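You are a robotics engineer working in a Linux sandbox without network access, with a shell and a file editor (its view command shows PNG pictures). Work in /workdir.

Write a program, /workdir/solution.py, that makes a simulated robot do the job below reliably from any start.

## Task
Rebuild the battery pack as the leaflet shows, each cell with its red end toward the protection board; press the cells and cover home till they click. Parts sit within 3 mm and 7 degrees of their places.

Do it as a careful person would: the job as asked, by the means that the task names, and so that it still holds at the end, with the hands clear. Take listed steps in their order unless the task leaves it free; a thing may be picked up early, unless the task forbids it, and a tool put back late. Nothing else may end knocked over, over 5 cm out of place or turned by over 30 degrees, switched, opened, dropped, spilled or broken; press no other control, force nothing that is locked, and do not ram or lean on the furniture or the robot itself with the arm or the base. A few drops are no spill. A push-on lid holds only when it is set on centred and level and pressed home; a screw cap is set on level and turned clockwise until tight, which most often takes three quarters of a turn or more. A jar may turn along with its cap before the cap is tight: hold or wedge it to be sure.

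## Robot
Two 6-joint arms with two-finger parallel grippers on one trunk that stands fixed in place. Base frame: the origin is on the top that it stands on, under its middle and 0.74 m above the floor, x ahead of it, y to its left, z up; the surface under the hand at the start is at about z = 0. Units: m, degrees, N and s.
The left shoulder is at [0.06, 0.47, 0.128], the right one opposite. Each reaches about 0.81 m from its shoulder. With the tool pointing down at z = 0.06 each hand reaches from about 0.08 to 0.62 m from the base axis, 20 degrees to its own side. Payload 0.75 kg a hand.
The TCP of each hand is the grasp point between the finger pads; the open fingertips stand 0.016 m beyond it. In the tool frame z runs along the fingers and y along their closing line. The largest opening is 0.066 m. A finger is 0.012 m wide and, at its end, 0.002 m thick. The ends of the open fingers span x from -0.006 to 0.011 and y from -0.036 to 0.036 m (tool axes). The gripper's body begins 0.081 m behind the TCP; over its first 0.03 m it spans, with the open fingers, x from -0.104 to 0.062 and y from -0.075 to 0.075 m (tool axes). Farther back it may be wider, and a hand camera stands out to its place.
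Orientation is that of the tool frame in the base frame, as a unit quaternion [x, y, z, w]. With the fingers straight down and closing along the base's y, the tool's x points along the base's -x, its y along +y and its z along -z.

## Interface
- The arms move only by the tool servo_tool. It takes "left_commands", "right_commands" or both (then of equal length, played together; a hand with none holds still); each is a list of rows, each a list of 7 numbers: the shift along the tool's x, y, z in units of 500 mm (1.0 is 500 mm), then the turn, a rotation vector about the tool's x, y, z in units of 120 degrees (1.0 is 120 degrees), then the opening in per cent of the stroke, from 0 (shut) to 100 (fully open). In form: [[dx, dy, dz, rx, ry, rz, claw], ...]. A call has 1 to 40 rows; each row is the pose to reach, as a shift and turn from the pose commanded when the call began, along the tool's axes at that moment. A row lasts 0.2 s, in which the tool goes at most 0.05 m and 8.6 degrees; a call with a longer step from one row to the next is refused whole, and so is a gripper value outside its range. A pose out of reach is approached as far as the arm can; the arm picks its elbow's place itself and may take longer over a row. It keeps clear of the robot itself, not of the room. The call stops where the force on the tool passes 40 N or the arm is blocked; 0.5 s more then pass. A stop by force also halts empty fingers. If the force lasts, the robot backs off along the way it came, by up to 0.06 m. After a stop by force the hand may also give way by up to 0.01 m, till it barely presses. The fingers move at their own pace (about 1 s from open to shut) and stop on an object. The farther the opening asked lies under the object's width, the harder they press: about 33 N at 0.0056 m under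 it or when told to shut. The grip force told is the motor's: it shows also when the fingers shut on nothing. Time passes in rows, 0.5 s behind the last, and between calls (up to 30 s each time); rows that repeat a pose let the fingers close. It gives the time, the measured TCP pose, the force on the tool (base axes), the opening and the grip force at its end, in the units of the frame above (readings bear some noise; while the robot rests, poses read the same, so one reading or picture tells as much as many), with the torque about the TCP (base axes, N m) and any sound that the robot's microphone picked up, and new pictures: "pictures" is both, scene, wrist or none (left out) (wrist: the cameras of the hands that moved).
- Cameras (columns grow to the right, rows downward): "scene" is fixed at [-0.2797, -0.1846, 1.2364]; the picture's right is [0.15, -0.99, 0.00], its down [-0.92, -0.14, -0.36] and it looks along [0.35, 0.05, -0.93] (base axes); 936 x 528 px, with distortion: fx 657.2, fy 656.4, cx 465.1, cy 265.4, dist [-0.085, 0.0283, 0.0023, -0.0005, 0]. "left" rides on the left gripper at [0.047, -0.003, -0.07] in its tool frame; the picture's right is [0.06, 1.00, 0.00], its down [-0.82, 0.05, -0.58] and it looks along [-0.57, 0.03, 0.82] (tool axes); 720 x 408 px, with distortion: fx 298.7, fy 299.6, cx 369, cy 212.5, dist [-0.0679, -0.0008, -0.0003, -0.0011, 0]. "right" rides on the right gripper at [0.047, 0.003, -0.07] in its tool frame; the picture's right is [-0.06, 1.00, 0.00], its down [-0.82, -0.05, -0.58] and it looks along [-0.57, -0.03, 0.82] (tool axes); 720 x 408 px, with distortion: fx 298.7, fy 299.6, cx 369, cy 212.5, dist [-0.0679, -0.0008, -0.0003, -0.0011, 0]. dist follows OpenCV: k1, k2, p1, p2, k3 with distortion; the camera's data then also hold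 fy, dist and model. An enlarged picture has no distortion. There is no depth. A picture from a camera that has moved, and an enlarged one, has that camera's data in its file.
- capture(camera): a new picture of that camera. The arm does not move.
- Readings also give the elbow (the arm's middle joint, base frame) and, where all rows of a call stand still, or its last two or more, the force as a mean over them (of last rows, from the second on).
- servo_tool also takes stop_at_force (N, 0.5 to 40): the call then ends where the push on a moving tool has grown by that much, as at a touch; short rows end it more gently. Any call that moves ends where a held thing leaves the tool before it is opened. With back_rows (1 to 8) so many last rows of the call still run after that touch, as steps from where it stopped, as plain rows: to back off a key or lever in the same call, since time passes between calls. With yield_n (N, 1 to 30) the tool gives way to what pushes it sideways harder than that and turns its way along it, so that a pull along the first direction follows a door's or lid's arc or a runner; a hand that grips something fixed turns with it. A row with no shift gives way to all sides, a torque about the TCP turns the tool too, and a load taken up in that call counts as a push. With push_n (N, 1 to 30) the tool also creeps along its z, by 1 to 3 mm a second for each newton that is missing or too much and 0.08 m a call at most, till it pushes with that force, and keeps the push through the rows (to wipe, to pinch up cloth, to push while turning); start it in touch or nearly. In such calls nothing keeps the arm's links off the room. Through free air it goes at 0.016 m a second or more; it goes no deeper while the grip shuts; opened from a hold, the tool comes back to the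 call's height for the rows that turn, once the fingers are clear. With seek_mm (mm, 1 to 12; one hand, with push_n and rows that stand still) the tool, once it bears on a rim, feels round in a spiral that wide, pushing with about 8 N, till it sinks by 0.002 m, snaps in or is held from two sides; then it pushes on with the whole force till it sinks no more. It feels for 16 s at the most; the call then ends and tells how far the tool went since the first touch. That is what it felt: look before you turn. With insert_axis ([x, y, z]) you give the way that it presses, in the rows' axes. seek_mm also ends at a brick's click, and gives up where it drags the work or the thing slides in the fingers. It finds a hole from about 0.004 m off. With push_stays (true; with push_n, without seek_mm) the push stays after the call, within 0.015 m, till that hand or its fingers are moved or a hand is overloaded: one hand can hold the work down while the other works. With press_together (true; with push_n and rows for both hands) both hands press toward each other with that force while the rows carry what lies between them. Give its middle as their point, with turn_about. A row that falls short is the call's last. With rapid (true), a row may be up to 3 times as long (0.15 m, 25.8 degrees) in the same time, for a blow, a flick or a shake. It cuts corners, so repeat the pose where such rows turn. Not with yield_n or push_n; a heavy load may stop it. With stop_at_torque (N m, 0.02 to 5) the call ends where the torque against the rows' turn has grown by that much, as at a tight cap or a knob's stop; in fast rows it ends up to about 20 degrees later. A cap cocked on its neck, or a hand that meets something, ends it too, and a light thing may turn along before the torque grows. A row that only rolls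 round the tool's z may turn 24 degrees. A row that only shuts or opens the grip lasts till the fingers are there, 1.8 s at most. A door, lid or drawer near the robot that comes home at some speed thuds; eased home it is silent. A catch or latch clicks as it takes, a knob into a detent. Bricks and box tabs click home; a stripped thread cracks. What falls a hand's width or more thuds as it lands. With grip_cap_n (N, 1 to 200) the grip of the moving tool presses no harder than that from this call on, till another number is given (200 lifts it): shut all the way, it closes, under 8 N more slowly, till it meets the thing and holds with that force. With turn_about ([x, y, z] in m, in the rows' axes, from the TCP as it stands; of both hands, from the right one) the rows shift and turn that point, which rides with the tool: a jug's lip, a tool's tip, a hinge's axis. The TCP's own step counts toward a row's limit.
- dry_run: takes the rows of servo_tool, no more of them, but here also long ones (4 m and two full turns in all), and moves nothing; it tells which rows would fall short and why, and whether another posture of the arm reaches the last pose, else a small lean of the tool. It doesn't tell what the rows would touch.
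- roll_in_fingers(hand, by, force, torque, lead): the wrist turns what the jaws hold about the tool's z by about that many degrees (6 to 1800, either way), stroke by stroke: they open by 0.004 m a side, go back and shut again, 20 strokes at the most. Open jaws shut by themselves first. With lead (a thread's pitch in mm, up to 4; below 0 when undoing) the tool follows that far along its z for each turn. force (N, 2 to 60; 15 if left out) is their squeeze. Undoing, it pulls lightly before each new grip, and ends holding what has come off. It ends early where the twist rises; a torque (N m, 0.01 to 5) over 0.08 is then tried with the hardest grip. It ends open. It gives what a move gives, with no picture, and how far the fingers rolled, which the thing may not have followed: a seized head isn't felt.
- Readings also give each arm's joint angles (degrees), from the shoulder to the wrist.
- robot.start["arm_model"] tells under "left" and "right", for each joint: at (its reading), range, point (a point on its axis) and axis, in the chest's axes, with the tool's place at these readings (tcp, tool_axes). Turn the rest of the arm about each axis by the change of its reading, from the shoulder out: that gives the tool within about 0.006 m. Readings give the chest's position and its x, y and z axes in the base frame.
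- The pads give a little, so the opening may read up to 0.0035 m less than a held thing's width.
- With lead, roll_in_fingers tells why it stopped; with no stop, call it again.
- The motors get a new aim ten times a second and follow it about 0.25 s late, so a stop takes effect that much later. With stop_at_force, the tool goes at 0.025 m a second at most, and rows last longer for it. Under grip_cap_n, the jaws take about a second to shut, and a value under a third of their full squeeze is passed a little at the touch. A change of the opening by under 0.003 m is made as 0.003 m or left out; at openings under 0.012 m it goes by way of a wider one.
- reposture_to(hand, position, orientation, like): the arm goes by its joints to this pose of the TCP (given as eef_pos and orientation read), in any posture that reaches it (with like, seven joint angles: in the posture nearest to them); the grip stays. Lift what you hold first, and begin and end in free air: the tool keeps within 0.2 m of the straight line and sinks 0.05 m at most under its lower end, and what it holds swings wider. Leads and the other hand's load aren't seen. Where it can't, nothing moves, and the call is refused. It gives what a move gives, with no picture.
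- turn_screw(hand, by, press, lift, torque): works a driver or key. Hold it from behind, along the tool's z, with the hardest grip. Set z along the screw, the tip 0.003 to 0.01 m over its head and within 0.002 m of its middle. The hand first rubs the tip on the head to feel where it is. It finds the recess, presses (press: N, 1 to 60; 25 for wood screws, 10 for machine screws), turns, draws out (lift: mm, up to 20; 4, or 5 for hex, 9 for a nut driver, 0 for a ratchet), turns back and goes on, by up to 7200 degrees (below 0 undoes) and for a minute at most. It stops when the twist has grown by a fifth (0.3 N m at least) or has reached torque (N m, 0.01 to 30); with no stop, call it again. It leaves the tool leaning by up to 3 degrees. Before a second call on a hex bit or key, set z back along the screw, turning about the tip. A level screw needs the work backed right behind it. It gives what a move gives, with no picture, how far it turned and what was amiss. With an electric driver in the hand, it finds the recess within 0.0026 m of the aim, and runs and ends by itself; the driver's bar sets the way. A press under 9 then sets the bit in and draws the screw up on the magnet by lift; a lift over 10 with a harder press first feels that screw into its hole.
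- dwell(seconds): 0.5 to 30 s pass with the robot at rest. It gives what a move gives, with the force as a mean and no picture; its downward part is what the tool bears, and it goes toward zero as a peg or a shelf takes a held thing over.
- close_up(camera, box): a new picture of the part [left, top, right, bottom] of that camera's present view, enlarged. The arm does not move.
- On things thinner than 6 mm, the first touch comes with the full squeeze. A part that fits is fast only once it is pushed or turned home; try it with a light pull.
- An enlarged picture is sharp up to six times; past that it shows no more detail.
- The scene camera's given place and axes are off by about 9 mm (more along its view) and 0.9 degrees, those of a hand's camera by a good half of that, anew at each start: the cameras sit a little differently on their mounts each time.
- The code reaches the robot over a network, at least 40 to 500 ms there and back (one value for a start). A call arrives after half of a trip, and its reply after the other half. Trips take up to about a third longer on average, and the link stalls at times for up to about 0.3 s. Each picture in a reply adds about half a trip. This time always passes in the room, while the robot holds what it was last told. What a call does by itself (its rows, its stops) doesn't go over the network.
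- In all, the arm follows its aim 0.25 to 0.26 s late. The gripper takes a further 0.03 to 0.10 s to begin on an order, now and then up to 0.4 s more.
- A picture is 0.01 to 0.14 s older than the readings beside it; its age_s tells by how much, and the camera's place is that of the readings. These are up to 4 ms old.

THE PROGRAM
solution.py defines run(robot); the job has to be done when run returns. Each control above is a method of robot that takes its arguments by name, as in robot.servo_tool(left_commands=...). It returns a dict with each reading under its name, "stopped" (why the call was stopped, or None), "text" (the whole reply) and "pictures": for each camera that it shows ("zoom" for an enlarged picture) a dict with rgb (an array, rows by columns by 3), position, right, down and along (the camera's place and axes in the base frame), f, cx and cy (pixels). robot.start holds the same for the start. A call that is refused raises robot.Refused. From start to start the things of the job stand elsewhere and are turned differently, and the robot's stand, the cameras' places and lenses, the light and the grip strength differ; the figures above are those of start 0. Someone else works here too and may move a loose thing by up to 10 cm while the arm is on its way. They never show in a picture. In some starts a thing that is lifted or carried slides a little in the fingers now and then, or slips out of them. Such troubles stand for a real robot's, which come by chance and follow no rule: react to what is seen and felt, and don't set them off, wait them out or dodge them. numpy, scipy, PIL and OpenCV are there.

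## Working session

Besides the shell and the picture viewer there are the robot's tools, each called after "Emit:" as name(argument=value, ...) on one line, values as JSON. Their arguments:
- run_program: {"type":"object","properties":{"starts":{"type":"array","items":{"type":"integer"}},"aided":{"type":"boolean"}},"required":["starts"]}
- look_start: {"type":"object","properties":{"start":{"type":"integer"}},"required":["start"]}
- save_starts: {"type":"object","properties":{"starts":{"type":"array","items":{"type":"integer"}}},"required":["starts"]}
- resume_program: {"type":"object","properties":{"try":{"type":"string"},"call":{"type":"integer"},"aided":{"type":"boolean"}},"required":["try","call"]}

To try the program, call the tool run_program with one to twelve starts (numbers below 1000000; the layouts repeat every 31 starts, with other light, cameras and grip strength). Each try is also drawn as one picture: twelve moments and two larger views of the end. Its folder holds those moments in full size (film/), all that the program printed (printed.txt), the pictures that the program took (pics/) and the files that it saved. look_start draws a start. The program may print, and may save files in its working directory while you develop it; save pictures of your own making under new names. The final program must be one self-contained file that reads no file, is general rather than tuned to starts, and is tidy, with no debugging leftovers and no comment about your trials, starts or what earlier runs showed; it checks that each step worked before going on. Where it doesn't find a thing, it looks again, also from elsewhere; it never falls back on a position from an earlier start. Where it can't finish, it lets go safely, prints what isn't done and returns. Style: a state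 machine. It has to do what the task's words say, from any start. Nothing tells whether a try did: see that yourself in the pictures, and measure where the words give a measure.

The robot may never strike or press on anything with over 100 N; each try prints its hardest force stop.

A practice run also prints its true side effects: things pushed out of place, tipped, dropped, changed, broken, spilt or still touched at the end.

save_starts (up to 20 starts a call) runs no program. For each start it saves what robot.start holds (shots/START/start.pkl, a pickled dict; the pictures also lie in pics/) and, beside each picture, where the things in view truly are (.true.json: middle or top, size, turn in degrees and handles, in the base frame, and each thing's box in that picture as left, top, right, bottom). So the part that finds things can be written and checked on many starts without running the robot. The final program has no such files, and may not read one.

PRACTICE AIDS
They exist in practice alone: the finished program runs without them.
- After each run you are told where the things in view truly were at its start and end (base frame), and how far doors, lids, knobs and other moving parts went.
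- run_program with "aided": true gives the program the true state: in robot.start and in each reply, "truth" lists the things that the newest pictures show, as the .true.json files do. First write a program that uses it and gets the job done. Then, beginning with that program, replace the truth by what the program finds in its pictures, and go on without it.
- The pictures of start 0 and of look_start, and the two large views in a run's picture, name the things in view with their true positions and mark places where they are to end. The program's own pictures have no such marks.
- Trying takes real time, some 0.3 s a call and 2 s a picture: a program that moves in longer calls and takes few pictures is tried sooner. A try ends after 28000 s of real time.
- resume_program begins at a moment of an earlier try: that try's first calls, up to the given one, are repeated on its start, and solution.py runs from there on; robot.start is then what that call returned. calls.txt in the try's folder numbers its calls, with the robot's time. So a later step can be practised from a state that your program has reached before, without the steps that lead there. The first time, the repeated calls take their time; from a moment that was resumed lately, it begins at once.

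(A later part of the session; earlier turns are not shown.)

Emit:
run_program(starts=[640055,640030,640051,640056,640053,640037,640026,640054,640038,640049,640032,640041])

```text
start 640055: the program ran to its end; ended at 1199 s after 711 calls; force stops 0; side effects: none; picture: runs/046_start640055/film.png
truly, at the start (base frame, m): green protection board middle [0.049, -0.082, 0.013], turned -81.0 degrees; green cell middle [0.101, 0.25, 0.015], turned -90.0 degrees; green cell middle [0.101, 0.15, 0.015], turned 90.0 degrees; green cell middle [-0.004, 0.095, 0.009], turned 117.0 degrees; green cell middle [0.101, -0.05, 0.015], turned 90.0 degrees; green cell middle [0.183, 0.28, 0.015], turned 90.0 degrees; green cell middle [0.292, 0.289, 0.014], turned -91.0 degrees; battery cover middle [0.271, 0.08, 0.014], turned -90.0 degrees; yellow cloth middle [0.296, 0.496, 0.023], its own corners [[0.317, 0.385, 0.005], [0.327, 0.499, 0.005], [0.217, 0.572, 0.005], [0.351, 0.464, 0.005]], 21% lying open; grey tray middle [0.288, 0.475, 0.02], turned -90.0 degrees; battery leaflet middle [0.432, 0.063, 0.133], turned -88.0 degrees; battery shell middle [0.183, 0.1, 0.019], turned -90.0 degrees; beige kit board middle [0.183, 0.1, 0.006], turned -90.0 degrees
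truly, at the end (base frame, m): green protection board middle [0.18, 0.003, 0.028], turned 89.0 degrees; green cell middle [0.166, 0.119, 0.026], turned -91.0 degrees; green cell middle [0.165, 0.05, 0.026], turned -90.0 degrees; green cell middle [0.166, 0.188, 0.026], turned -90.0 degrees; green cell middle [0.196, 0.188, 0.026], turned -90.0 degrees; green cell middle [0.196, 0.119, 0.026], turned -91.0 degrees; battery cover middle [0.196, 0.107, 0.034], turned -92.0 degrees; yellow cloth middle [0.296, 0.496, 0.023], its own corners [[0.317, 0.385, 0.005], [0.327, 0.499, 0.005], [0.217, 0.572, 0.005], [0.351, 0.464, 0.005]], 21% lying open; grey tray middle [0.288, 0.475, 0.02], turned -90.0 degrees
Stopped because a part was not found. Not done: cover.
be su ca ca se ch re su se ch lo ch ch ch pr ch pr ch pr ch pr ch pr ch pr ch in ch ta ba ba ba re su se ch ch pr ch ch ba ba ba re su se ch ch ch re su se ch su se ch fi  115 pics 711 calls

start 640030: the program ran to its end; ended at 749 s after 411 calls; force stops 0; side effects: none; picture: runs/046_start640030/film.png
truly, at the start (base frame, m): green protection board middle [0.197, -0.203, 0.013], turned 85.0 degrees; green cell middle [0.251, 0.15, 0.015], turned -90.0 degrees; green cell middle [0.184, -0.012, 0.012], turned 158.0 degrees; green cell middle [0.25, -0.014, 0.015], turned -86.0 degrees; green cell middle [0.251, -0.15, 0.015], turned 90.0 degrees; green cell middle [0.333, 0.18, 0.015], turned 90.0 degrees; green cell middle [0.391, 0.231, 0.009], turned 0.0 degrees; battery cover middle [0.421, -0.02, 0.014], turned -90.0 degrees; battery shell middle [0.333, 0.0, 0.019], turned -90.0 degrees; beige kit board middle [0.333, 0.0, 0.006], turned -90.0 degrees; battery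 leaflet middle [0.575, -0.014, 0.133], turned -92.0 degrees; grey tray middle [0.438, 0.375, 0.02], turned -90.0 degrees; yellow cloth middle [0.446, 0.396, 0.023], its own corners [[0.467, 0.285, 0.005], [0.477, 0.399, 0.005], [0.367, 0.472, 0.005], [0.501, 0.364, 0.005]], 21% lying open
truly, at the end (base frame, m): green protection board middle [0.334, -0.105, 0.028], turned 90.0 degrees; green cell middle [0.348, 0.013, 0.026], turned -90.0 degrees; green cell middle [0.348, 0.082, 0.026], turned -90.0 degrees; green cell middle [0.318, -0.056, 0.026], turned -90.0 degrees; green cell middle [0.318, 0.082, 0.026], turned -90.0 degrees; green cell middle [0.318, 0.013, 0.026], turned -89.0 degrees; battery cover middle [0.333, 0.0, 0.029], turned -90.0 degrees; yellow cloth middle [0.447, 0.403, 0.023], its own corners [[0.467, 0.291, 0.005], [0.479, 0.405, 0.005], [0.369, 0.479, 0.005], [0.503, 0.37, 0.005]], 21% lying open; grey tray middle [0.439, 0.382, 0.02], turned -90.0 degrees
The pack is assembled.
be su ca ca se ch ch ch pr ch pr ch pr ch pr ch ch pr ch pr ch lo su se ch lo ch pr ch in ch ta pr ch fi  50 pics 411 calls

start 640051: the program ran to its end; ended at 540 s after 335 calls; force stops 0; side effects: none; picture: runs/046_start640051/film.png
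truly, at the start (base frame, m): green protection board middle [0.161, -0.269, 0.015], turned 109.0 degrees; green cell middle [0.065, 0.091, 0.009], turned 121.0 degrees; green cell middle [0.154, 0.0, 0.014], turned 141.0 degrees; green cell middle [0.151, -0.1, 0.015], turned -90.0 degrees; green cell middle [0.018, -0.139, 0.009], turned -124.0 degrees; green cell middle [0.233, 0.13, 0.015], turned 90.0 degrees; green cell middle [0.308, 0.13, 0.015], turned -90.0 degrees; battery cover middle [0.321, -0.07, 0.014], turned -90.0 degrees; battery shell middle [0.233, -0.05, 0.019], turned -90.0 degrees; beige kit board middle [0.233, -0.05, 0.006], turned -90.0 degrees; battery leaflet middle [0.48, -0.084, 0.133], turned -89.0 degrees; grey tray middle [0.338, 0.325, 0.02], turned -90.0 degrees; yellow cloth middle [0.346, 0.346, 0.023], its own corners [[0.367, 0.235, 0.005], [0.377, 0.349, 0.005], [0.267, 0.422, 0.005], [0.401, 0.314, 0.005]], 21% lying open
truly, at the end (base frame, m): green protection board middle [0.234, -0.154, 0.028], turned 90.0 degrees; green cell middle [0.248, -0.106, 0.026], turned -90.0 degrees; green cell middle [0.248, 0.032, 0.026], turned -90.0 degrees; green cell middle [0.248, -0.037, 0.026], turned -90.0 degrees; battery cover middle [0.233, -0.05, 0.029], turned -90.0 degrees; yellow cloth middle [0.346, 0.346, 0.023], its own corners [[0.367, 0.235, 0.005], [0.377, 0.349, 0.005], [0.267, 0.422, 0.005], [0.401, 0.314, 0.005]], 21% lying open; grey tray middle [0.338, 0.325, 0.02], turned -90.0 degrees
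The pack is assembled.
be su ca ca se ch ch ch pr ch pr ch pr ch pr ch pr ch pr ch in ch ta pr ch fi  34 pics 335 calls

start 640056: the program ran to its end; ended at 598 s after 358 calls; force stops 0; side effects: none; picture: runs/046_start640056/film.png
truly, at the start (base frame, m): green protection board middle [0.105, -0.282, 0.013], turned -176.0 degrees; green cell middle [0.048, 0.086, 0.009], turned 85.0 degrees; green cell middle [0.101, 0.0, 0.015], turned 90.0 degrees; green cell middle [0.071, -0.093, 0.014], turned 101.0 degrees; green cell middle [0.088, -0.201, 0.015], turned 61.0 degrees; green cell middle [0.183, 0.13, 0.015], turned 90.0 degrees; green cell middle [0.258, 0.13, 0.015], turned -90.0 degrees; battery cover middle [0.271, -0.07, 0.014], turned -90.0 degrees; yellow cloth middle [0.296, 0.347, 0.023], its own corners [[0.317, 0.235, 0.005], [0.327, 0.349, 0.005], [0.217, 0.422, 0.005], [0.351, 0.314, 0.005]], 21% lying open; grey tray middle [0.288, 0.325, 0.02], turned -90.0 degrees
truly, at the end (base frame, m): green protection board middle [0.183, -0.153, 0.028], turned 90.0 degrees; battery cover middle [0.183, -0.05, 0.029], turned -90.0 degrees; yellow cloth middle [0.296, 0.347, 0.023], its own corners [[0.317, 0.235, 0.005], [0.327, 0.349, 0.005], [0.217, 0.422, 0.005], [0.351, 0.314, 0.005]], 21% lying open; grey tray middle [0.288, 0.325, 0.02], turned -90.0 degrees
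The pack is assembled.
be su ca ca se ch ba ch ch pr ch pr ch pr ch re su se ch pr ch pr ch pr ch in ch ch ch ta pr ch fi  37 pics 358 calls

start 640053: the program ran to its end; ended at 492 s after 271 calls; force stops 0; side effects: none; picture: runs/046_start640053/film.png
truly, at the start (base frame, m): green protection board middle [0.165, -0.312, 0.01], turned 80.0 degrees; green cell middle [0.101, 0.062, 0.013], turned 5.0 degrees; green cell middle [0.073, -0.039, 0.009], turned 115.0 degrees; green cell middle [0.043, -0.089, 0.009], turned 59.0 degrees; green cell middle [0.151, -0.224, 0.016], turned -75.0 degrees; green cell middle [0.233, 0.13, 0.015], turned 90.0 degrees; green cell middle [0.308, 0.13, 0.015], turned -90.0 degrees; battery cover middle [0.321, -0.07, 0.014], turned -90.0 degrees; battery shell middle [0.233, -0.05, 0.019], turned -90.0 degrees; beige kit board middle [0.233, -0.05, 0.006], turned -90.0 degrees; battery leaflet middle [0.478, -0.05, 0.133], turned -90.0 degrees; grey tray middle [0.338, 0.325, 0.02], turned -90.0 degrees; yellow cloth middle [0.346, 0.346, 0.023], its own corners [[0.367, 0.235, 0.005], [0.377, 0.349, 0.005], [0.267, 0.422, 0.005], [0.401, 0.314, 0.005]], 21% lying open
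truly, at the end (base frame, m): green protection board middle [0.234, -0.154, 0.028], turned 89.0 degrees; green cell middle [-0.043, 0.102, 0.009], turned -51.0 degrees; green cell middle [0.218, -0.037, 0.026], turned -90.0 degrees; green cell middle [0.218, -0.106, 0.026], turned -90.0 degrees; green cell middle [0.248, -0.106, 0.026], turned -90.0 degrees; green cell middle [0.248, -0.037, 0.026], turned -90.0 degrees; green cell middle [0.248, 0.032, 0.026], turned -90.0 degrees; battery cover middle [0.321, -0.07, 0.014], turned -90.0 degrees; yellow cloth middle [0.346, 0.346, 0.023], its own corners [[0.367, 0.235, 0.005], [0.377, 0.349, 0.005], [0.267, 0.422, 0.005], [0.401, 0.314, 0.005]], 21% lying open; grey tray middle [0.338, 0.325, 0.02], turned -90.0 degrees
Stopped because the cell 3 of the near row took too many tries. Not done: cell 3 of the near row, cover.
be su ca ca se ch ba ch ch pr ch pr ch pr ch lo su se ch pr ch pr ch re ch re ch re ch re ch re ch re ch re ch re ch re ch re ch re ch fi  30 pics 271 calls

start 640037: the program ran to its end; ended at 808 s after 393 calls; force stops 0; side effects: none; picture: runs/046_start640037/film.png
truly, at the start (base frame, m): green protection board middle [0.211, -0.297, 0.01], turned 164.0 degrees; green cell middle [0.124, 0.076, 0.014], turned -134.0 degrees; green cell middle [0.105, 0.009, 0.013], turned 0.0 degrees; green cell middle [0.019, -0.181, 0.009], turned 121.0 degrees; green cell middle [0.135, -0.215, 0.014], turned 44.0 degrees; green cell middle [0.233, 0.13, 0.015], turned 90.0 degrees; green cell middle [0.308, 0.13, 0.015], turned -90.0 degrees; battery cover middle [0.321, -0.07, 0.014], turned -90.0 degrees; yellow cloth middle [0.346, 0.347, 0.023], its own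 corners [[0.367, 0.235, 0.005], [0.377, 0.349, 0.005], [0.267, 0.422, 0.005], [0.401, 0.314, 0.005]], 21% lying open; grey tray middle [0.338, 0.325, 0.02], turned -90.0 degrees; lid leaflet middle [0.539, 0.47, 0.723], turned -90.0 degrees
truly, at the end (base frame, m): green protection board middle [0.234, -0.154, 0.028], turned 90.0 degrees; green cell middle [0.248, -0.037, 0.026], turned -90.0 degrees; battery cover middle [0.233, -0.05, 0.029], turned -90.0 degrees; yellow cloth middle [0.346, 0.347, 0.023], its own corners [[0.367, 0.235, 0.005], [0.377, 0.349, 0.005], [0.267, 0.422, 0.005], [0.401, 0.314, 0.005]], 21% lying open; grey tray middle [0.338, 0.325, 0.02], turned -90.0 degrees; lid leaflet middle [0.539, 0.47, 0.723], turned -90.0 degrees
The pack is assembled.
be su ca ca se ch lo su se ch ch ch pr ch pr ch pr ch pr ch re su se ch pr ch pr ch in ch ch ch ta pr ch fi  53 pics 393 calls

start 640026: the program ran to its end; ended at 714 s after 352 calls; force stops 0; side effects: none; picture: runs/046_start640026/film.png
truly, at the start (base frame, m): green protection board middle [0.252, -0.32, 0.01], turned -17.0 degrees; green cell middle [0.073, 0.076, 0.009], turned 100.0 degrees; green cell middle [0.151, 0.0, 0.015], turned 90.0 degrees; green cell middle [0.118, -0.096, 0.014], turned -117.0 degrees; green cell middle [0.026, -0.185, 0.009], turned 71.0 degrees; green cell middle [0.233, 0.13, 0.015], turned 90.0 degrees; green cell middle [0.308, 0.13, 0.015], turned -90.0 degrees; battery cover middle [0.321, -0.07, 0.014], turned -90.0 degrees; battery shell middle [0.233, -0.05, 0.019], turned -90.0 degrees; beige kit board middle [0.233, -0.05, 0.006], turned -90.0 degrees; battery leaflet middle [0.482, -0.051, 0.133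], turned -93.0 degrees; grey tray middle [0.338, 0.325, 0.02], turned -90.0 degrees; yellow cloth middle [0.346, 0.346, 0.023], its own corners [[0.367, 0.235, 0.005], [0.377, 0.349, 0.005], [0.267, 0.422, 0.005], [0.401, 0.314, 0.005]], 21% lying open
truly, at the end (base frame, m): green protection board middle [0.233, -0.154, 0.028], turned -90.0 degrees; green cell middle [0.248, -0.037, 0.026], turned -90.0 degrees; green cell middle [0.248, 0.032, 0.026], turned -90.0 degrees; battery cover middle [0.233, -0.05, 0.029], turned -90.0 degrees; yellow cloth middle [0.346, 0.346, 0.023], its own corners [[0.367, 0.235, 0.005], [0.377, 0.349, 0.005], [0.267, 0.422, 0.005], [0.401, 0.314, 0.005]], 21% lying open; grey tray middle [0.338, 0.325, 0.02], turned -90.0 degrees
The pack is assembled.
be su ca ca se ch ch ch pr ch pr ch pr ch pr ch pr ch re su se ch pr ch in ch ta pr ch fi  35 pics 352 calls

start 640054: the program ran to its end; ended at 630 s after 350 calls; force stops 0; side effects: none; picture: runs/046_start640054/film.png
truly, at the start (base frame, m): green protection board middle [0.3, -0.258, 0.01], turned -150.0 degrees; green cell middle [0.201, 0.15, 0.015], turned -90.0 degrees; green cell middle [0.076, 0.03, 0.009], turned -76.0 degrees; green cell middle [0.084, -0.068, 0.009], turned 90.0 degrees; green cell middle [0.172, -0.15, 0.014], turned 157.0 degrees; green cell middle [0.283, 0.18, 0.015], turned 90.0 degrees; green cell middle [0.396, 0.181, 0.014], turned 76.0 degrees; battery cover middle [0.371, -0.02, 0.014], turned -90.0 degrees; battery leaflet middle [0.531, -0.063, 0.133], turned -89.0 degrees; battery shell middle [0.283, 0.0, 0.019], turned -90.0 degrees; beige kit board middle [0.283, 0.0, 0.006], turned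 -90.0 degrees; grey tray middle [0.388, 0.375, 0.02], turned -90.0 degrees; yellow cloth middle [0.396, 0.396, 0.023], its own corners [[0.417, 0.285, 0.005], [0.427, 0.399, 0.005], [0.317, 0.472, 0.005], [0.451, 0.364, 0.005]], 21% lying open
truly, at the end (base frame, m): green protection board middle [0.284, -0.104, 0.028], turned -90.0 degrees; green cell middle [0.298, 0.013, 0.026], turned -90.0 degrees; green cell middle [0.298, 0.082, 0.026], turned -90.0 degrees; green cell middle [0.268, 0.013, 0.026], turned -90.0 degrees; battery cover middle [0.283, 0.0, 0.029], turned -90.0 degrees; yellow cloth middle [0.396, 0.396, 0.023], its own corners [[0.417, 0.285, 0.005], [0.427, 0.399, 0.005], [0.317, 0.472, 0.005], [0.451, 0.364, 0.005]], 21% lying open; grey tray middle [0.388, 0.375, 0.02], turned -90.0 degrees
The pack is assembled.
be su ca ca se ch ch ch pr ch pr ch pr ch pr ch pr ch pr ch in ch ta pr ch fi  33 pics 350 calls

start 640038: the program ran to its end; ended at 700 s after 351 calls; force stops 0; side effects: none; picture: runs/046_start640038/film.png
truly, at the start (base frame, m): green protection board middle [0.28, -0.251, 0.01], turned 119.0 degrees; green cell middle [0.17, 0.144, 0.014], turned -85.0 degrees; green cell middle [0.201, 0.05, 0.015], turned 90.0 degrees; green cell middle [0.086, -0.006, 0.009], turned -102.0 degrees; green cell middle [0.201, -0.15, 0.015], turned 90.0 degrees; green cell middle [0.283, 0.18, 0.015], turned 90.0 degrees; green cell middle [0.361, 0.171, 0.014], turned 15.0 degrees; battery cover middle [0.371, -0.02, 0.014], turned -90.0 degrees; battery shell middle [0.283, 0.0, 0.019], turned -90.0 degrees; beige kit board middle [0.283, 0.0, 0.006], turned -90.0 degrees; battery leaflet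 middle [0.526, 0.002, 0.133], turned -91.0 degrees; grey tray middle [0.388, 0.375, 0.02], turned -90.0 degrees; yellow cloth middle [0.396, 0.397, 0.023], its own corners [[0.417, 0.285, 0.005], [0.427, 0.399, 0.005], [0.317, 0.472, 0.005], [0.451, 0.364, 0.005]], 21% lying open
truly, at the end (base frame, m): green protection board middle [0.284, -0.104, 0.028], turned 90.0 degrees; green cell middle [0.298, 0.013, 0.026], turned -90.0 degrees; green cell middle [0.298, 0.082, 0.026], turned -89.0 degrees; battery cover middle [0.283, 0.0, 0.029], turned -90.0 degrees; yellow cloth middle [0.396, 0.397, 0.023], its own corners [[0.417, 0.285, 0.005], [0.427, 0.399, 0.005], [0.317, 0.472, 0.005], [0.451, 0.364, 0.005]], 21% lying open; grey tray middle [0.388, 0.375, 0.02], turned -90.0 degrees
The pack is assembled.
be su ca ca se ch ba ch ch pr ch pr ch pr ch pr ch pr ch pr ch in ch ta ba pr ch fi  34 pics 351 calls

start 640049: the program ran to its end; ended at 541 s after 330 calls; force stops 0; side effects: none; picture: runs/046_start640049/film.png
truly, at the start (base frame, m): green protection board middle [0.235, -0.238, 0.01], turned 68.0 degrees; green cell middle [0.149, 0.09, 0.012], turned 117.0 degrees; green cell middle [0.191, -0.008, 0.014], turned 1.0 degrees; green cell middle [0.201, -0.05, 0.015], turned -90.0 degrees; green cell middle [0.087, -0.044, 0.009], turned 41.0 degrees; green cell middle [0.283, 0.18, 0.015], turned 90.0 degrees; green cell middle [0.381, 0.176, 0.014], turned -167.0 degrees; battery cover middle [0.371, -0.02, 0.014], turned -90.0 degrees; battery shell middle [0.283, 0.0, 0.019], turned -90.0 degrees; battery leaflet middle [0.528, 0.0, 0.133], turned -90.0 degrees; beige kit board middle [0.283, 0.0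, 0.006], turned -90.0 degrees; grey tray middle [0.388, 0.375, 0.02], turned -90.0 degrees; yellow cloth middle [0.396, 0.396, 0.023], its own corners [[0.417, 0.285, 0.005], [0.427, 0.399, 0.005], [0.317, 0.472, 0.005], [0.451, 0.364, 0.005]], 21% lying open
truly, at the end (base frame, m): green protection board middle [0.284, -0.104, 0.028], turned 90.0 degrees; green cell middle [0.298, 0.013, 0.026], turned -90.0 degrees; green cell middle [0.298, 0.082, 0.026], turned -90.0 degrees; green cell middle [0.268, 0.082, 0.026], turned -90.0 degrees; battery cover middle [0.283, 0.0, 0.029], turned -90.0 degrees; yellow cloth middle [0.396, 0.396, 0.023], its own corners [[0.417, 0.285, 0.005], [0.427, 0.399, 0.005], [0.317, 0.472, 0.005], [0.451, 0.364, 0.005]], 21% lying open; grey tray middle [0.388, 0.375, 0.02], turned -90.0 degrees
The pack is assembled.
be su ca ca se ch ch ch pr ch pr ch pr ch pr ch pr ch pr ch in ch ta pr ch fi  34 pics 330 calls

start 640032: the program ran to its end; ended at 686 s after 362 calls; force stops 0; side effects: none; picture: runs/046_start640032/film.png
truly, at the start (base frame, m): green protection board middle [0.176, -0.279, 0.014], turned 34.0 degrees; green cell middle [0.075, 0.089, 0.014], turned -91.0 degrees; green cell middle [0.101, 0.0, 0.015], turned 90.0 degrees; green cell middle [0.084, -0.109, 0.014], turned -155.0 degrees; green cell middle [0.101, -0.2, 0.015], turned 90.0 degrees; green cell middle [0.199, 0.13, 0.014], turned -176.0 degrees; green cell middle [0.314, 0.15, 0.009], turned -82.0 degrees; battery cover middle [0.271, -0.07, 0.014], turned -90.0 degrees; battery leaflet middle [0.427, -0.075, 0.133], turned -89.0 degrees; battery shell middle [0.183, -0.05, 0.019], turned -90.0 degrees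; beige kit board middle [0.183, -0.05, 0.006], turned -90.0 degrees; grey tray middle [0.288, 0.325, 0.02], turned -90.0 degrees; yellow cloth middle [0.296, 0.347, 0.023], its own corners [[0.317, 0.235, 0.005], [0.327, 0.349, 0.005], [0.217, 0.422, 0.005], [0.351, 0.314, 0.005]], 21% lying open
truly, at the end (base frame, m): green protection board middle [0.183, -0.153, 0.028], turned 90.0 degrees; green cell middle [0.198, -0.037, 0.026], turned -90.0 degrees; green cell middle [0.198, 0.032, 0.026], turned -90.0 degrees; battery cover middle [0.183, -0.05, 0.029], turned -90.0 degrees; yellow cloth middle [0.296, 0.347, 0.023], its own corners [[0.317, 0.235, 0.005], [0.327, 0.349, 0.005], [0.217, 0.422, 0.005], [0.351, 0.314, 0.005]], 21% lying open; grey tray middle [0.288, 0.325, 0.02], turned -90.0 degrees
The pack is assembled.
be su ca ca se ch ch ch pr ch pr ch pr ch pr ch pr ch pr ch ch in ch ch ch ta ba pr ch fi  36 pics 362 calls

start 640041: the program ran to its end; ended at 1354 s after 665 calls; force stops 0; side effects: none; picture: runs/046_start640041/film.png
truly, at the start (base frame, m): green protection board middle [0.102, -0.186, 0.01], turned -78.0 degrees; green cell middle [0.097, 0.216, 0.016], turned 52.0 degrees; green cell middle [0.049, 0.14, 0.009], turned -94.0 degrees; green cell middle [0.068, 0.068, 0.015], turned 12.0 degrees; green cell middle [0.102, -0.114, 0.015], turned 81.0 degrees; green cell middle [0.216, 0.241, 0.014], turned 86.0 degrees; green cell middle [0.283, 0.264, 0.014], turned 175.0 degrees; battery cover middle [0.271, 0.03, 0.014], turned -90.0 degrees; battery leaflet middle [0.428, 0.05, 0.133], turned -90.0 degrees; battery shell middle [0.183, 0.05, 0.019], turned -90.0 degrees; grey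 tray middle [0.288, 0.425, 0.02], turned -90.0 degrees; yellow cloth middle [0.296, 0.446, 0.023], its own corners [[0.317, 0.335, 0.005], [0.327, 0.449, 0.005], [0.217, 0.522, 0.005], [0.351, 0.414, 0.005]], 21% lying open; beige kit board middle [0.183, 0.05, 0.006], turned -90.0 degrees
truly, at the end (base frame, m): green protection board middle [0.18, -0.046, 0.028], turned -90.0 degrees; green cell middle [0.166, 0.14, 0.026], turned -90.0 degrees; green cell middle [0.166, 0.071, 0.026], turned -90.0 degrees; green cell middle [0.166, 0.002, 0.026], turned -90.0 degrees; green cell middle [0.196, 0.002, 0.026], turned -90.0 degrees; battery cover middle [0.195, 0.048, 0.039], turned -92.0 degrees; yellow cloth middle [0.296, 0.446, 0.023], its own corners [[0.317, 0.335, 0.005], [0.327, 0.449, 0.005], [0.217, 0.522, 0.005], [0.351, 0.414, 0.005]], 21% lying open; grey tray middle [0.288, 0.425, 0.02], turned -90.0 degrees
Stopped because a part was not found. Not done: cover.
be su ca ca se ch ch ch pr ch pr ch pr ch pr ch pr ch pr ch in ch ta ba re su se ch ba ba ba re su se ch ch pr ch ch re su se ch su se ch su se ch fi  105 pics 665 calls
```

```bash
cd /workdir/dev; grep -v "pic \|lead_for" ../runs/046_start640041/log.txt | awk '/^> inspect/{f=1} f' | head -150 | cut -c1-230
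```

```text
> inspect call 275
   fit_shell [-0.3 -0.7 -0.3  0.   0.   0.1] 0.87/544(e0.75/225)
   find_seated True protection board (104.0 -0.3 18.7|y-89.7 p0.1 r-0.2) 0.83/192(e0.86/58)
   find_seated True cell 1 of the far row (56.1 14.9 26.7|y0.0 p-0.3 r0.0) 0.98/142(e0.98/45)
   find_seated True cell 2 of the far row (-12.9 15.0 26.1|y0.2 p0.1 r0.0) 0.72/60(e0.48/27)
   find_seated False cell 3 of the far row (-82.0 15.0 26.0|y-0.0 p-0.0 r0.0) 0.00/0(e0.00/0)
   fit_shell [ 0.4  0.  -0.5 -0.  -0.  -0.1] 0.86/919(e0.69/291)
   find_seated True cell 3 of the far row (-82.0 15.0 26.4|y-0.6 p0.4 r0.0) 0.89/165(e0.61/46)
   find_seated True cell 1 of the near row (55.9 -14.8 26.0|y0.1 p0.1 r0.0) 0.70/112(e0.65/48)
   find_seated True cell 2 of the near row (-13.4 -15.0 26.4|y-0.2 p-0.0 r0.1) 0.74/132(e0.52/46)
   find_seated True cell 3 of the near row (-82.1 -14.7 26.8|y0.4 p0.3 r0.2) 0.79/169(e0.57/47)
> choose call 282
   plan cover left 0.00 (20.1 88.6 4.8|y-0.0 p0.0 r-0.0) (20.1 88.6 10.8|t0) try 2 twist 0
> take_aim call 282
   fit_shell [ 0.1 -0.4  0.1  0.1  0.1 -0. ] 0.92/949(e0.79/204)
> approach call 285
   refine_part (20.8 87.8 5.0|y0.0 p0.1 r0.4) 0.92/700(e1.00/61)
   plan left 0.08 (20.8 87.8 11.0|t0)
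> grasp call 288
      glide True (20.9 89.1 30.9|t1) [ 0.2  1.4 -0.1] [ 2.2 -1.6  1.3]
      settle True [ 0.7  0.7 -0.3] 0.26
      glide True (22.2 86.4 13.3|t0) [ 1.5 -1.4  2.3] [ 0.5 -0.7  2.7]
      settle True [ 0.4 -0.4 -0. ] 0.42
      grip True 0 56.50 (20.5 87.4 9.9|t0)
      glide True (18.3 86.5 59.7|t1) [-2.4 -0.7 -7.2] [-1.2  0.1 -5. ]
   width 56.50 held (2.8 -0.0 20.9|y179.7 p-0.3 r-0.1)
> carry call 294
   refine_held (2.8 0.0 27.9|y180.0 p-0.6 r0.1) 1.00/780(e1.00/56)
> lay call 297
      glide True (0.2 0.7 55.7|t0) [0.2 1.2 2.8] [0.6 0.  2. ]
      settle False [1.2 1.3 0.5] 0.86
      glide True (-0.3 0.7 46.9|t1) [-0.4  1.2  1.9] [ 0.9 -0.8  1.7]
      settle False [-0.2  0.9 -1.4] 0.83
      glide True (0.4 -0.6 41.6|t1) [ 0.3 -0.1  1.7] [-0.1 -1.5  2.8]
      settle True [ 0.3 -0.3  0. ] 0.41
   ! call 311 left None ['heard: snap'] [-3.7  2.5 17.2]
      glide True (0.1 -0.4 36.4|t0) [0.1 0.1 8.4] [-3.7  2.5 17.2]
> back_off call 311
   ! call 312 left stopped in row 5 (left hand): the held thing left the tool; the commanded pose is now the measured one ['stopped in row 5 (left hand): the held thing left the tool; the commanded pose is now the measured one'] [
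      glide False (-1.8 0.9 49.5|t1) [ -1.9   1.3 -11.9] [ 0.3 -1.2 -2.3]
> carry call 312
> recover call 312
      grip True 65.00 65.00 (-1.9 1.0 49.6|t1)
      glide True (-3.4 0.9 76.1|t2) [-1.5 -0.  -3.5] [ 1.  -0.1 -2.5]
> survey call 314
   find_shell None 0.34/774(e0.20/252) 0.25/772(e0.02/255) 0.23/789(e0.02/258)
   loose co(-5.3 -2.0 21.0|y-0.1 p0.1 r-0.1)
> search call 317
   loose co(-5.3 -2.0 21.0|y-0.1 p0.1 r-0.1)
> choose call 317
   plan cover left 0.09 (-5.3 -2.0 21.0|y-0.1 p0.1 r-0.1) (-5.3 -2.0 27.0|t0) try 4 twist 0
> approach call 317
   refine_part (-5.1 -1.8 19.3|y-0.1 p0.1 r0.2) 1.00/704(e1.00/61)
   plan left 0.35 (-5.1 -1.8 25.3|t0)
> grasp call 321
      glide True (-2.0 -1.6 47.6|t0) [3.2 0.3 2.4] [-0.7 -1.6  2.8]
      settle True [-0.4  0.2  0.5] 0.29
      glide True (-3.3 -0.9 27.9|t1) [1.8 1.  2.7] [ 1.  -0.4  2. ]
      settle False [-0.3  0.2 -1.1] 0.27
      grip True 0 56.50 (-5.2 -1.9 24.1|t0)
   ! call 330 left None ['heard: pop'] [ 0.3  0.6 -4.2]
      glide True (-6.3 -3.0 78.6|t1) [-1.2 -0.9 -2.5] [ 0.3  0.6 -4.2]
   width 56.50 held (2.9 0.0 20.8|y-179.9 p-0.3 r0.1)
> carry call 330
   refine_held (2.9 0.0 20.6|y-179.9 p-0.9 r-0.1) 1.00/791(e1.00/60)
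> lay call 333
      glide True (0.5 -0.0 46.2|t1) [0.4 0.5 0.6] [-0.1  2.7  0.2]
      settle True [ 0.1  0.2 -1. ] 0.32
      glide True (0.7 -1.2 40.2|t1) [ 0.6 -0.7  2.5] [ 0.2 -0.2  1.7]
      settle False [ 0.9 -0.3 -0.9] 0.65
      glide True (1.9 0.1 35.0|t1) [1.8 0.6 2.3] [ 1.4 -3.7  7.6]
      settle False [0.5 0.4 2.2] 0.32
   ! call 347 left None [] [-0.5  2.3 28.4]
      glide True (0.9 0.6 33.6|t1) [ 0.8  1.  13. ] [-0.5  2.3 28.4]
> back_off call 347
      glide True (-6.7 -0.7 37.4|t3) [ -7.6  -1.2 -21.3] [-0.9  2.8 -2.6]
> carry call 348
   refine_held (3.3 -0.1 19.8|y-179.5 p0.6 r1.2) 0.97/810(e1.00/58)
> lay call 351
      glide True (2.6 0.1 46.4|t2) [2.2 0.5 1.6] [ 2.6 -7.9 -1.4]
      settle True [ 0.4  0.1 -0.3] 0.48
      glide True (-0.1 -1.1 38.6|t2) [-0.4 -0.7  1.8] [ 1.1 -0.2  2.3]
      settle False [ 1.8  0.2 -0.4] 0.12
      glide True (2.2 0.1 34.1|t1) [1.8 0.5 2.3] [-0.9 -0.9  4.3]
      settle False [1.3 0.  2.2] 0.57
> back_off call 363
      glide True (-9.5 -2.6 45.2|t2) [-11.2  -2.2 -13.8] [-0.4 -0.6 -4. ]
> carry call 364
   refine_held (3.3 -0.1 19.6|y-179.7 p1.7 r1.1) 0.98/817(e1.00/59)
> lay call 367
      glide True (2.9 -0.9 47.7|t2) [ 2.5 -0.5  3. ] [ 0.7 -1.4  2.3]
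      settle False [ 0.8 -0.3 -0.3] 0.31
      glide True (2.1 -0.7 38.9|t2) [ 1.8 -0.3  2.2] [-0.5 -2.1  3.6]
      settle True [ 0.4 -0.   0.1] 0.11
      glide True (0.3 -0.1 34.0|t2) [-0.1  0.3  2.4] [-0.9 -1.   8.6]
      settle False [0.1 0.3 2.3] 0.26
> back_off call 377
      glide True (-5.3 -0.8 47.8|t1) [ -5.7  -0.7 -11.1] [ 0.1 -0.5 -3.9]
> recover call 378
      glide True (-1.2 0.7 35.1|t1) [4.1 1.5 7.5] [-0.7 -1.1  5.7]
      grip True 65.00 65.50 (-1.4 0.5 35.0|t1)
      glide True (-2.8 -0.1 58.0|t1) [-1.4 -0.5 -6.9] [-0.9  0.2 -3.6]
> survey call 381
   find_shell None 0.28/783(e0.20/255) 0.23/788(e0.04/257) 0.26/767(e0.03/251)
   loose co(-2.5 5.0 21.0|y-1.6 p-0.1 r-0.0)
> search call 384
   loose co(-2.5 5.0 21.0|y-1.6 p-0.1 r-0.0)
> choose call 384
   plan cover left 0.35 (-5.1 -1.8 19.3|y-0.1 p0.1 r0.2) (-5.1 -1.8 25.3|t0) try 6 twist 0
> check call 384
   fit_shell [-0.1 -0.3  2.7  0.1  0.7 -1.2] 0.86/195(e0.00/4)
   fit_shell [-0.7 -0.7  3.8  0.1  2.  -0.7] 0.96/155(e0.00/1)
   fit_shell [ 2.7 -0.9  3.9  0.1  2.2 -0.7] 0.99/154(e0.00/2)
   find_seated False cover (1.1 -0.2 19.4|y-0.3 p-1.7 r-0.5) 0.22/701(e0.26/89)
   refine_part (-2.3 1.9 27.7|y-0.2 p-3.3 r-6.6) 0.97/492(e0.78/65)
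> press call 388
      settle True [ 0.3 -0.7 -0.4] 0.53
      glide True (0.2 -2.0 49.2|t0) [ 0.2 -2.   7.2] [-0.7  1.5 13.5]
   ! call 399 left None [] [ 0.  -1.4 27.4]
      glide True (-1.2 -2.4 61.9|t1) [-1.9 -0.5 -7.4] [-0.8  0.1 -3.1]
> check call 401
   fit_shell [ 0.  -2.5 -0.1 -0.  -0.1  0. ] 0.96/200(e0.00/2)
   fit_shell [ 3.  -2.5  0.  -0.  -0.1  0.1] 0.96/160(e0.00/2)
   fit_shell [ 3.  -2.5 -0.2  0.  -0.2  0. ] 0.97/160(e0.00/1)
   find_seated False cover (-1.8 -0.3 19.6|y0.6 p0.4 r-0.7) 0.24/719(e0.08/76)
   refine_part (-1.0 0.4 28.4|y-0.4 p-3.4 r-8.1) 0.93/504(e1.00/50)
> choose call 404
   plan cover left 6.97 (-2.5 5.0 21.0|y-1.6 p-0.1 r-0.0) (-2.5 5.0 27.0|t0) try 7 twist 0
> approach call 404
   refine_part (-0.1 0.5 28.8|y-0.4 p-3.3 r-8.0) 0.81/210(e0.00/3) 0.00/0(e0.00/0) 1.00/218(e1.00/60)
   plan left 2.11 (0.2 1.3 34.7|t9)
> grasp call 407
      glide True (0.4 2.6 55.3|t9) [-0.5 -0.4  0.7] [-2.1  5.4  0. ]
      settle True [-0.5 -0.4  0.7] 0.46
      glide True (0.6 1.9 35.5|t9) [0.3 0.6 0.8] [0.3 0.  1.7]
      settle True [0.3 0.6 0.8] 0.27
      grip True 0 56.50 (0.7 1.6 35.4|t9)
      glide True (1.1 7.6 88.1|t9) [-1.9  0.1 -3.8] [-0.9 -0.3 -3.9]
   width 56.50 held (3.4 0.0 22.7|y179.9 p0.3 r-0.1)
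> carry call 411
> recover call 411
      glide True (3.5 9.3 44.3|t8) [2.4 1.7 4.7] [ 0.9 -1.1  1.3]
      grip True 65.00 65.50 (3.5 8.9 43.3|t9)
      glide True (1.7 7.9 69.8|t9) [-1.8 -1.  -3.5] [-0.5 -0.3 -3.6]
> survey call 414
   find_shell None 0.34/774(e0.25/252) 0.13/779(e0.13/256) 0.23/790(e0.08/259)
   loose
> search call 417
   loose
> choose call 498
```

View /workdir/runs/046_start640041/film.png

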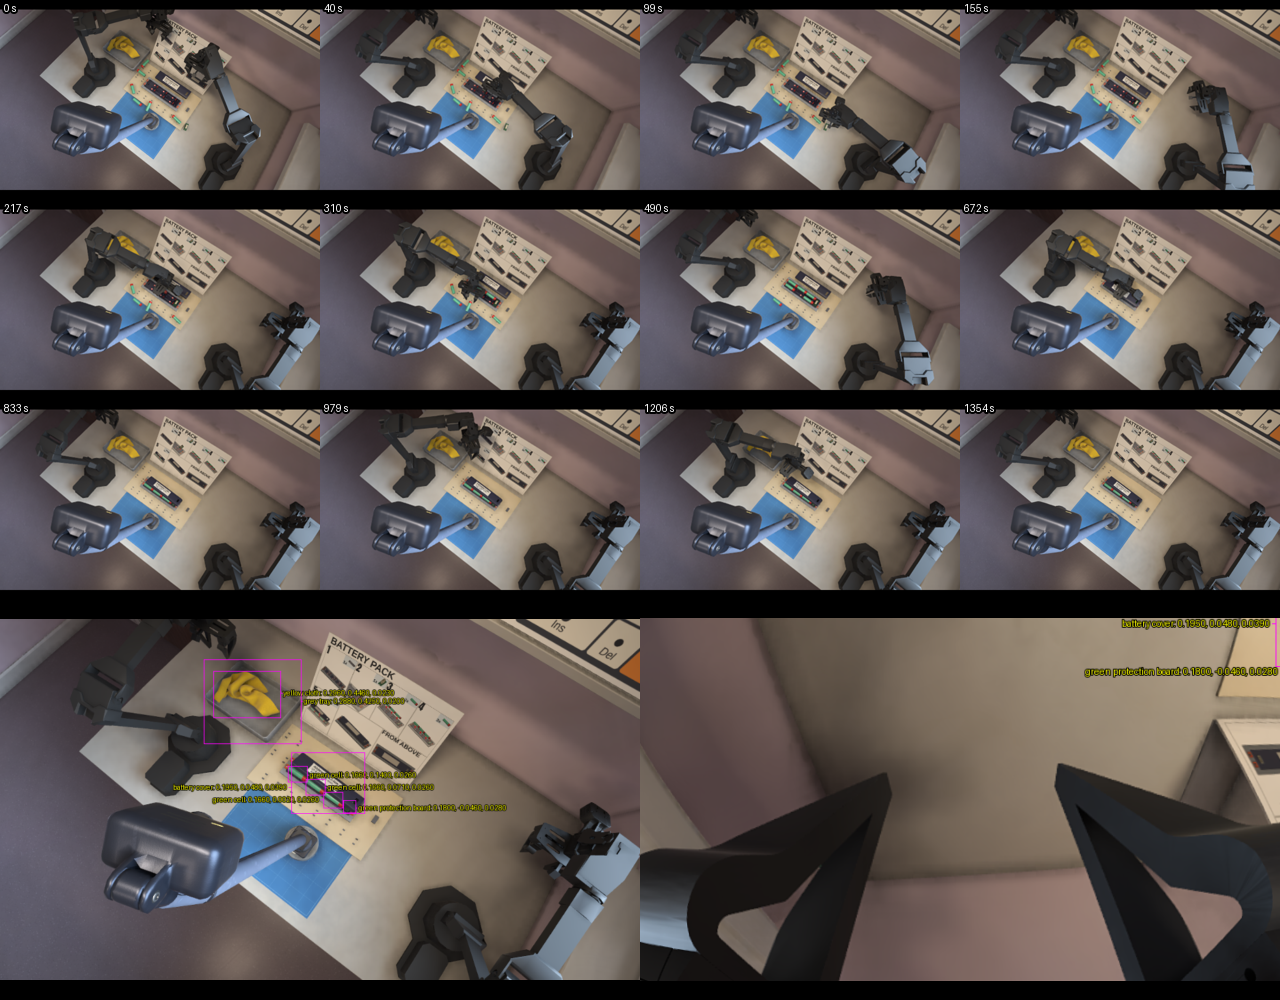

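```bash
cd /workdir/dev; grep -v "pic \|lead_for" ../runs/046_start640055/log.txt | awk '/^> take_aim/{f=1} f' | head -190 | cut -c1-200
```

```text
> take_aim call 331
   fit_shell [ 0.8  0.4  0.1  0.   0.2 -0. ] 0.88/948(e0.69/242)
> approach call 334
   refine_part (19.4 88.9 5.0|y0.1 p-0.2 r-0.2) 0.91/660(e1.00/56)
   plan left 0.06 (19.5 88.9 11.0|t0)
> grasp call 337
      glide True (18.9 90.4 30.6|t0) [-0.6  1.4 -0.4] [-0.6  0.1  2.5]
      settle True [-0.7  0.3 -0.7] 0.30
      glide True (20.0 88.5 11.8|t0) [ 0.5 -0.3  0.8] [ 1.3 -1.   2.4]
      settle True [ 0.5 -0.3  0.8] 0.25
      grip True 0 56.40 (20.2 88.1 11.5|t0)
      glide True (19.6 87.0 64.3|t1) [-0.6 -1.3 -4.2] [ 0.3 -0.2 -4.2]
   width 56.40 held (3.8 0.0 22.5|y180.0 p0.3 r-0.1)
> carry call 342
   refine_held (3.4 0.0 23.9|y-179.8 p0.2 r0.3) 1.00/788(e1.00/58)
> lay call 345
      glide True (1.6 -0.7 50.1|t0) [ 0.3 -1.   1.1] [0.9 0.6 1.8]
      settle True [-0.3 -0.1 -0.6] 0.31
      glide True (1.9 0.0 41.5|t0) [ 0.7 -0.3  0.6] [-0.2 -0.9  2.8]
      settle True [ 0.6  0.  -0.5] 0.24
      glide True (1.1 0.3 37.3|t0) [-0.1  0.   1.4] [-1.3 -0.8  3.5]
      settle True [0.2 0.  0.4] 0.32
   ! call 353 left None ['heard: snap'] [-1.6  4.5 18.9]
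      glide True (1.9 0.4 32.6|t0) [0.7 0.1 8.7] [-1.6  4.5 18.9]
> back_off call 353
   ! call 354 left None ['heard: pop'] [-1.7  5.7 -6.4]
      glide True (-5.9 -1.8 42.0|t2) [ -7.8  -2.2 -15.6] [-1.7  5.7 -6.4]
> carry call 354
   refine_held (2.4 -0.1 30.0|y-179.8 p-3.9 r0.8) 1.00/673(e1.00/56)
> lay call 357
      glide True (-0.1 3.0 56.9|t4) [-1.4  2.7  1.8] [-0.3 15.7 -3. ]
      settle False [-0.3  0.6 -0.3] 0.16
      glide True (1.9 0.5 48.9|t4) [0.6 0.3 1.9] [2.2 8.4 2.9]
      settle False [0.7 0.1 0.8] 0.42
      glide True (0.6 0.3 43.2|t4) [-0.7  0.   1.2] [ 1.6  9.9 12.7]
      settle False [-0.7  0.   1.2] 0.38
> back_off call 368
      glide True (10.9 -10.2 64.2|t3) [ 10.3 -10.5  -4. ] [ 0.2 -1.1 -3.1]
> carry call 369
   refine_held (3.0 -0.0 29.8|y-178.6 p-5.1 r0.5) 1.00/655(e1.00/57)
> lay call 372
      glide True (2.4 1.4 56.5|t5) [0.2 1.2 1.7] [-1.   5.7  1.3]
      settle False [-1.5  0.   0.6] 0.29
      glide True (2.0 -0.1 47.8|t5) [-0.1 -0.3  1. ] [-0.1  0.7  5. ]
      settle True [-0.1 -0.3  1. ] 0.22
      glide True (2.1 -0.0 46.9|t5) [-0.  -0.3  5. ] [-1.2  2.2 11.8]
      settle False [-0.  -0.3  5. ] 0.15
> back_off call 379
      glide True (2.2 1.6 65.3|t6) [ 0.1  1.6 -6.6] [-0.1  0.4 -3.6]
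> recover call 380
      glide True (4.9 0.6 44.2|t5) [ 2.7 -1.   8.1] [-1.3  1.5 12.1]
      grip True 65.00 64.60 (4.8 0.4 44.3|t5)
      glide True (3.2 1.2 65.4|t6) [-1.6  0.8 -9. ] [-0.9 -0.9 -3.4]
> survey call 383
   find_shell None 0.32/777(e0.14/266) 0.22/791(e0.05/268) 0.27/779(e0.08/267)
   loose
> search call 386
   loose
> choose call 463
   plan cover left 0.06 (19.4 88.9 5.0|y0.1 p-0.2 r-0.2) (19.5 88.9 11.0|t0) try 4 twist 0
> check call 463
   fit_shell [ 0.  -2.2  0.1 -0.  -0.  -0.6] 0.87/209(e0.00/4)
   fit_shell [-7.5 -2.2  0.1  0.3 -0.  -0.7] 0.93/166(e1.00/3)
   fit_shell [-7.4 -2.2  0.   0.4 -0.  -0.7] 0.93/166(e1.00/3)
   find_seated False cover (-0.6 0.3 19.9|y-0.0 p1.7 r-0.1) 0.30/728(e0.13/78)
   refine_part (2.2 0.7 27.8|y-0.1 p-3.5 r-6.6) 0.71/510(e1.00/57) 1.00/189(e1.00/24)
> press call 466
      settle False [-0.8  0.4  1.1] 0.24
      glide True (0.6 0.6 49.9|t0) [0.6 0.6 7.9] [-1.2  3.6 16.8]
   ! call 470 left None [] [-1.6  2.4 22.1]
   ! call 471 left None [] [-1.   0.8 29.8]
   ! call 472 left None [] [-0.5  1.1 30.3]
      glide True (0.3 -0.2 61.2|t0) [-0.9 -0.6 -8.7] [ 0.   0.2 -4.5]
> check call 474
   fit_shell [-0.  -2.1  0.4 -0.   0.2 -0.6] 0.80/212(e0.00/5)
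   fit_shell [-6.9 -2.1  0.8  0.5  0.5 -0.6] 0.86/169(e1.00/3)
   fit_shell [-6.9 -2.1  0.8  0.5  0.5 -0.6] 0.86/169(e1.00/3)
   find_seated False cover (-0.1 0.4 19.8|y-0.3 p1.6 r-0.2) 0.29/736(e0.14/80)
   refine_part (4.1 1.9 27.0|y-0.7 p-3.6 r-6.1) 0.81/522(e0.41/59) 1.00/192(e1.00/23)
> choose call 477
   plan cover left 0.22 (4.1 1.9 27.0|y-0.7 p-3.6 r-6.1) (4.5 2.5 32.9|t7) try 5 twist 0
> approach call 477
   refine_part (4.1 1.1 28.5|y-0.8 p-3.4 r-8.3) 0.69/714(e0.52/61) 1.00/226(e1.00/28)
   plan left 0.55 (4.5 2.0 34.4|t9)
> grasp call 480
      glide True (5.7 4.0 54.6|t9) [0.6 0.3 0.3] [ 0.7 -1.   2.6]
      settle True [0.6 0.3 0.3] 0.29
      glide True (4.1 2.3 34.5|t9) [-0.3  0.3  0.1] [ 0.1 -0.8  2.4]
      settle True [-0.3  0.3  0.1] 0.21
      grip True 0 56.40 (4.4 1.8 34.0|t9)
      glide True (5.4 7.7 89.4|t9) [-1.4 -0.2 -1.2] [ 0.1  0.2 -4.2]
   width 56.40 held (2.9 0.0 21.6|y180.0 p-0.0 r-0.1)
> carry call 484
   refine_held (2.4 -0.0 21.8|y180.0 p0.2 r0.6) 1.00/792(e1.00/58)
> lay call 487
      glide True (-0.1 -0.2 47.5|t1) [ 0.6 -0.2  0.7] [ 1.1 -0.4  2.2]
      settle True [ 0.5 -0.2  0.5] 0.28
      glide True (-1.7 -0.4 38.0|t0) [-1.  -0.3 -0.7] [-0.8 -1.6  2.2]
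      settle False [-0.9 -0.1  0.3] 0.26
      glide True (-1.4 0.3 35.4|t1) [-0.7  0.3  1.7] [0.7 2.5 3.5]
      settle False [-0.7  0.1  0.8] 0.27
   ! call 498 left None [] [-4.4 11.6 26.5]
      glide True (-0.8 0.3 33.6|t1) [-0.1  0.3 11.9] [-4.4 11.6 26.5]
> back_off call 498
      glide True (2.0 1.6 45.7|t1) [  2.8   1.4 -13. ] [-0.2 -0.2 -4.2]
> carry call 499
   refine_held (2.7 -0.1 21.5|y-179.7 p1.9 r1.0) 1.00/797(e1.00/57)
> lay call 502
      glide True (1.1 0.4 48.7|t2) [1.6 0.4 2.2] [-0.3 -1.1  2.7]
      settle True [ 0.6 -0.  -0.6] 0.30
      glide True (-1.4 0.2 38.6|t2) [-1.   0.2  0.2] [-1.2 -1.9  2.8]
      settle False [-1.   0.2  0.2] 0.14
      glide True (-0.9 0.4 34.1|t2) [-0.5  0.5  0.7] [0.4 1.2 5.9]
      settle True [-0.4  0.3  0.3] 0.29
   ! call 508 left None [] [-1.4  9.  26.6]
      glide True (-0.5 0.2 33.3|t2) [-0.1  0.2 11.8] [-1.4  9.  26.6]
> back_off call 508
      glide True (0.1 0.0 44.4|t2) [  0.7  -0.2 -13.9] [ 0.9  0.8 -5.3]
> carry call 509
   refine_held (3.2 -0.1 21.0|y-179.5 p3.6 r1.5) 0.98/824(e1.00/57)
> lay call 512
      glide True (1.5 2.1 47.0|t4) [1.6 2.1 1. ] [-0.8 -1.5  1.7]
      settle True [-0.3  0.3  0.4] 0.36
      glide True (0.8 -0.2 40.6|t4) [ 0.9 -0.1  2.6] [ 0.3 -0.9  4.2]
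      settle True [0.2 0.  0.4] 0.43
      glide True (-0.3 -1.2 34.9|t4) [-0.2 -1.1  1.9] [1.8 1.3 6.4]
      settle False [-0.1 -0.9  0.4] 0.18
   ! call 527 left None [] [-5.9 10.5 30.3]
      glide True (0.2 -0.6 32.7|t4) [ 0.4 -0.6 11.7] [-5.9 10.5 30.3]
> back_off call 527
      glide True (-1.2 4.6 42.1|t3) [ -1.5   5.2 -15.6] [ 0.5 -0.8 -3.9]
> recover call 528
      glide True (0.7 5.3 37.2|t4) [ 1.9  0.7 10.1] [-1.3  4.6 19.7]
      grip True 65.00 64.60 (0.7 4.6 37.4|t4)
      glide True (0.4 4.8 56.9|t4) [ -0.3   0.2 -10.6] [-0.1  0.5 -3.6]
> survey call 531
   find_shell None 0.35/776(e0.20/265) 0.23/794(e0.06/269) 0.22/743(e0.02/261)
   loose co(-4.6 5.1 21.0|y-2.4 p-0.6 r0.0)
> search call 534
   loose co(-4.6 5.1 21.0|y-2.4 p-0.6 r0.0)
> choose call 534
   plan cover left 0.55 (4.1 1.1 28.5|y-0.8 p-3.4 r-8.3) (4.5 2.0 34.4|t9) try 7 twist 0
> check call 534
   fit_shell [-0.  -1.9  0.  -0.  -0.  -0.4] 0.69/207(e0.00/4)
   fit_shell [-1.  -1.6  1.8  0.1  3.3 -1.2] 0.93/153(e1.00/3)
   fit_shell [-1.  -1.6  1.8  0.1  3.3 -1.2] 0.93/153(e1.00/3)
   find_seated False cover (0.3 0.5 19.3|y-0.3 p1.5 r-0.1) 0.34/730(e0.38/81)
   refine_part (-1.3 3.9 24.2|y-1.2 p-3.1 r-5.1) 0.75/502(e0.74/58) 0.99/185(e0.96/23)
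> choose call 538
   plan cover left 27.31 (-4.6 5.1 21.0|y-2.4 p-0.6 r0.0) (19.5 4.1 26.8|t7) try 8 twist 0
> approach call 538
   refine_part (-2.2 3.1 28.3|y-1.0 p-1.8 r-7.6) 0.74/452(e0.38/73) 0.00/0(e0.00/0) 0.80/465(e0.89/75)
   plan left 22.63 (22.0 3.5 33.5|t10)
> grasp call 542
      glide True (20.1 4.9 52.8|t10) [-0.6 -0.2 -0.6] [-3.4  4.  -0.1]
      settle True [-0.6 -0.2 -0.6] 0.18
      glide True (22.9 4.3 34.5|t10) [0.9 0.8 1. ] [ 1.1 -0.8  2. ]
      settle False [-0.5  0.1 -1.3] 0.42
      grip True 0 56.60 (21.4 3.1 32.2|t10)
      glide True (16.2 9.4 88.1|t10) [-1.1  0.5 -0.4] [ 0.   0.  -3.3]
   width 56.60 held (-20.8 -0.0 17.4|y0.0 p7.6 r-0.3)
> carry call 548
> recover call 548
      glide True (18.9 10.6 36.2|t10) [2.8 1.2 3.9] [-0.4  0.2  6. ]
      grip True 65.00 64.80 (18.8 11.0 36.1|t10)
      glide True (16.6 10.8 62.8|t10) [-2.2 -0.2 -3.2] [ 0.1  0.  -3.7]
> survey call 551
   find_shell None 0.42/773(e0.29/263) 0.28/788(e0.09/266) 0.27/761(e0.03/262)
   loose
> search call 554
   loose
> choose call 631
   plan cover left 22.63 (-2.2 3.1 28.3|y-1.0 p-1.8 r-7.6) (22.0 3.5 33.5|t10) try 8 twist 0
> survey call 631
   find_shell None 0.42/773(e0.29/263) 0.29/788(e0.09/266) 0.28/762(e0.04/262)
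   loose
> search call 633
   loose
> choose call 710
   plan cover left 22.63 (-2.2 3.1 28.3|y-1.0 p-1.8 r-7.6) (22.0 3.5 33.5|t10) try 8 twist 0
> finish call 710
cpu {'begin': 0, 'survey': 9, 'calibrate': 13, 'search': 24, 'choose': 48, 'approach': 19, 'grasp': 1, 'carry': 2, 'recover': 11, 'look_around': 0, 'lay': 1, 'check': 3, 'press': 1, 'inspect': 0, 'tak
```

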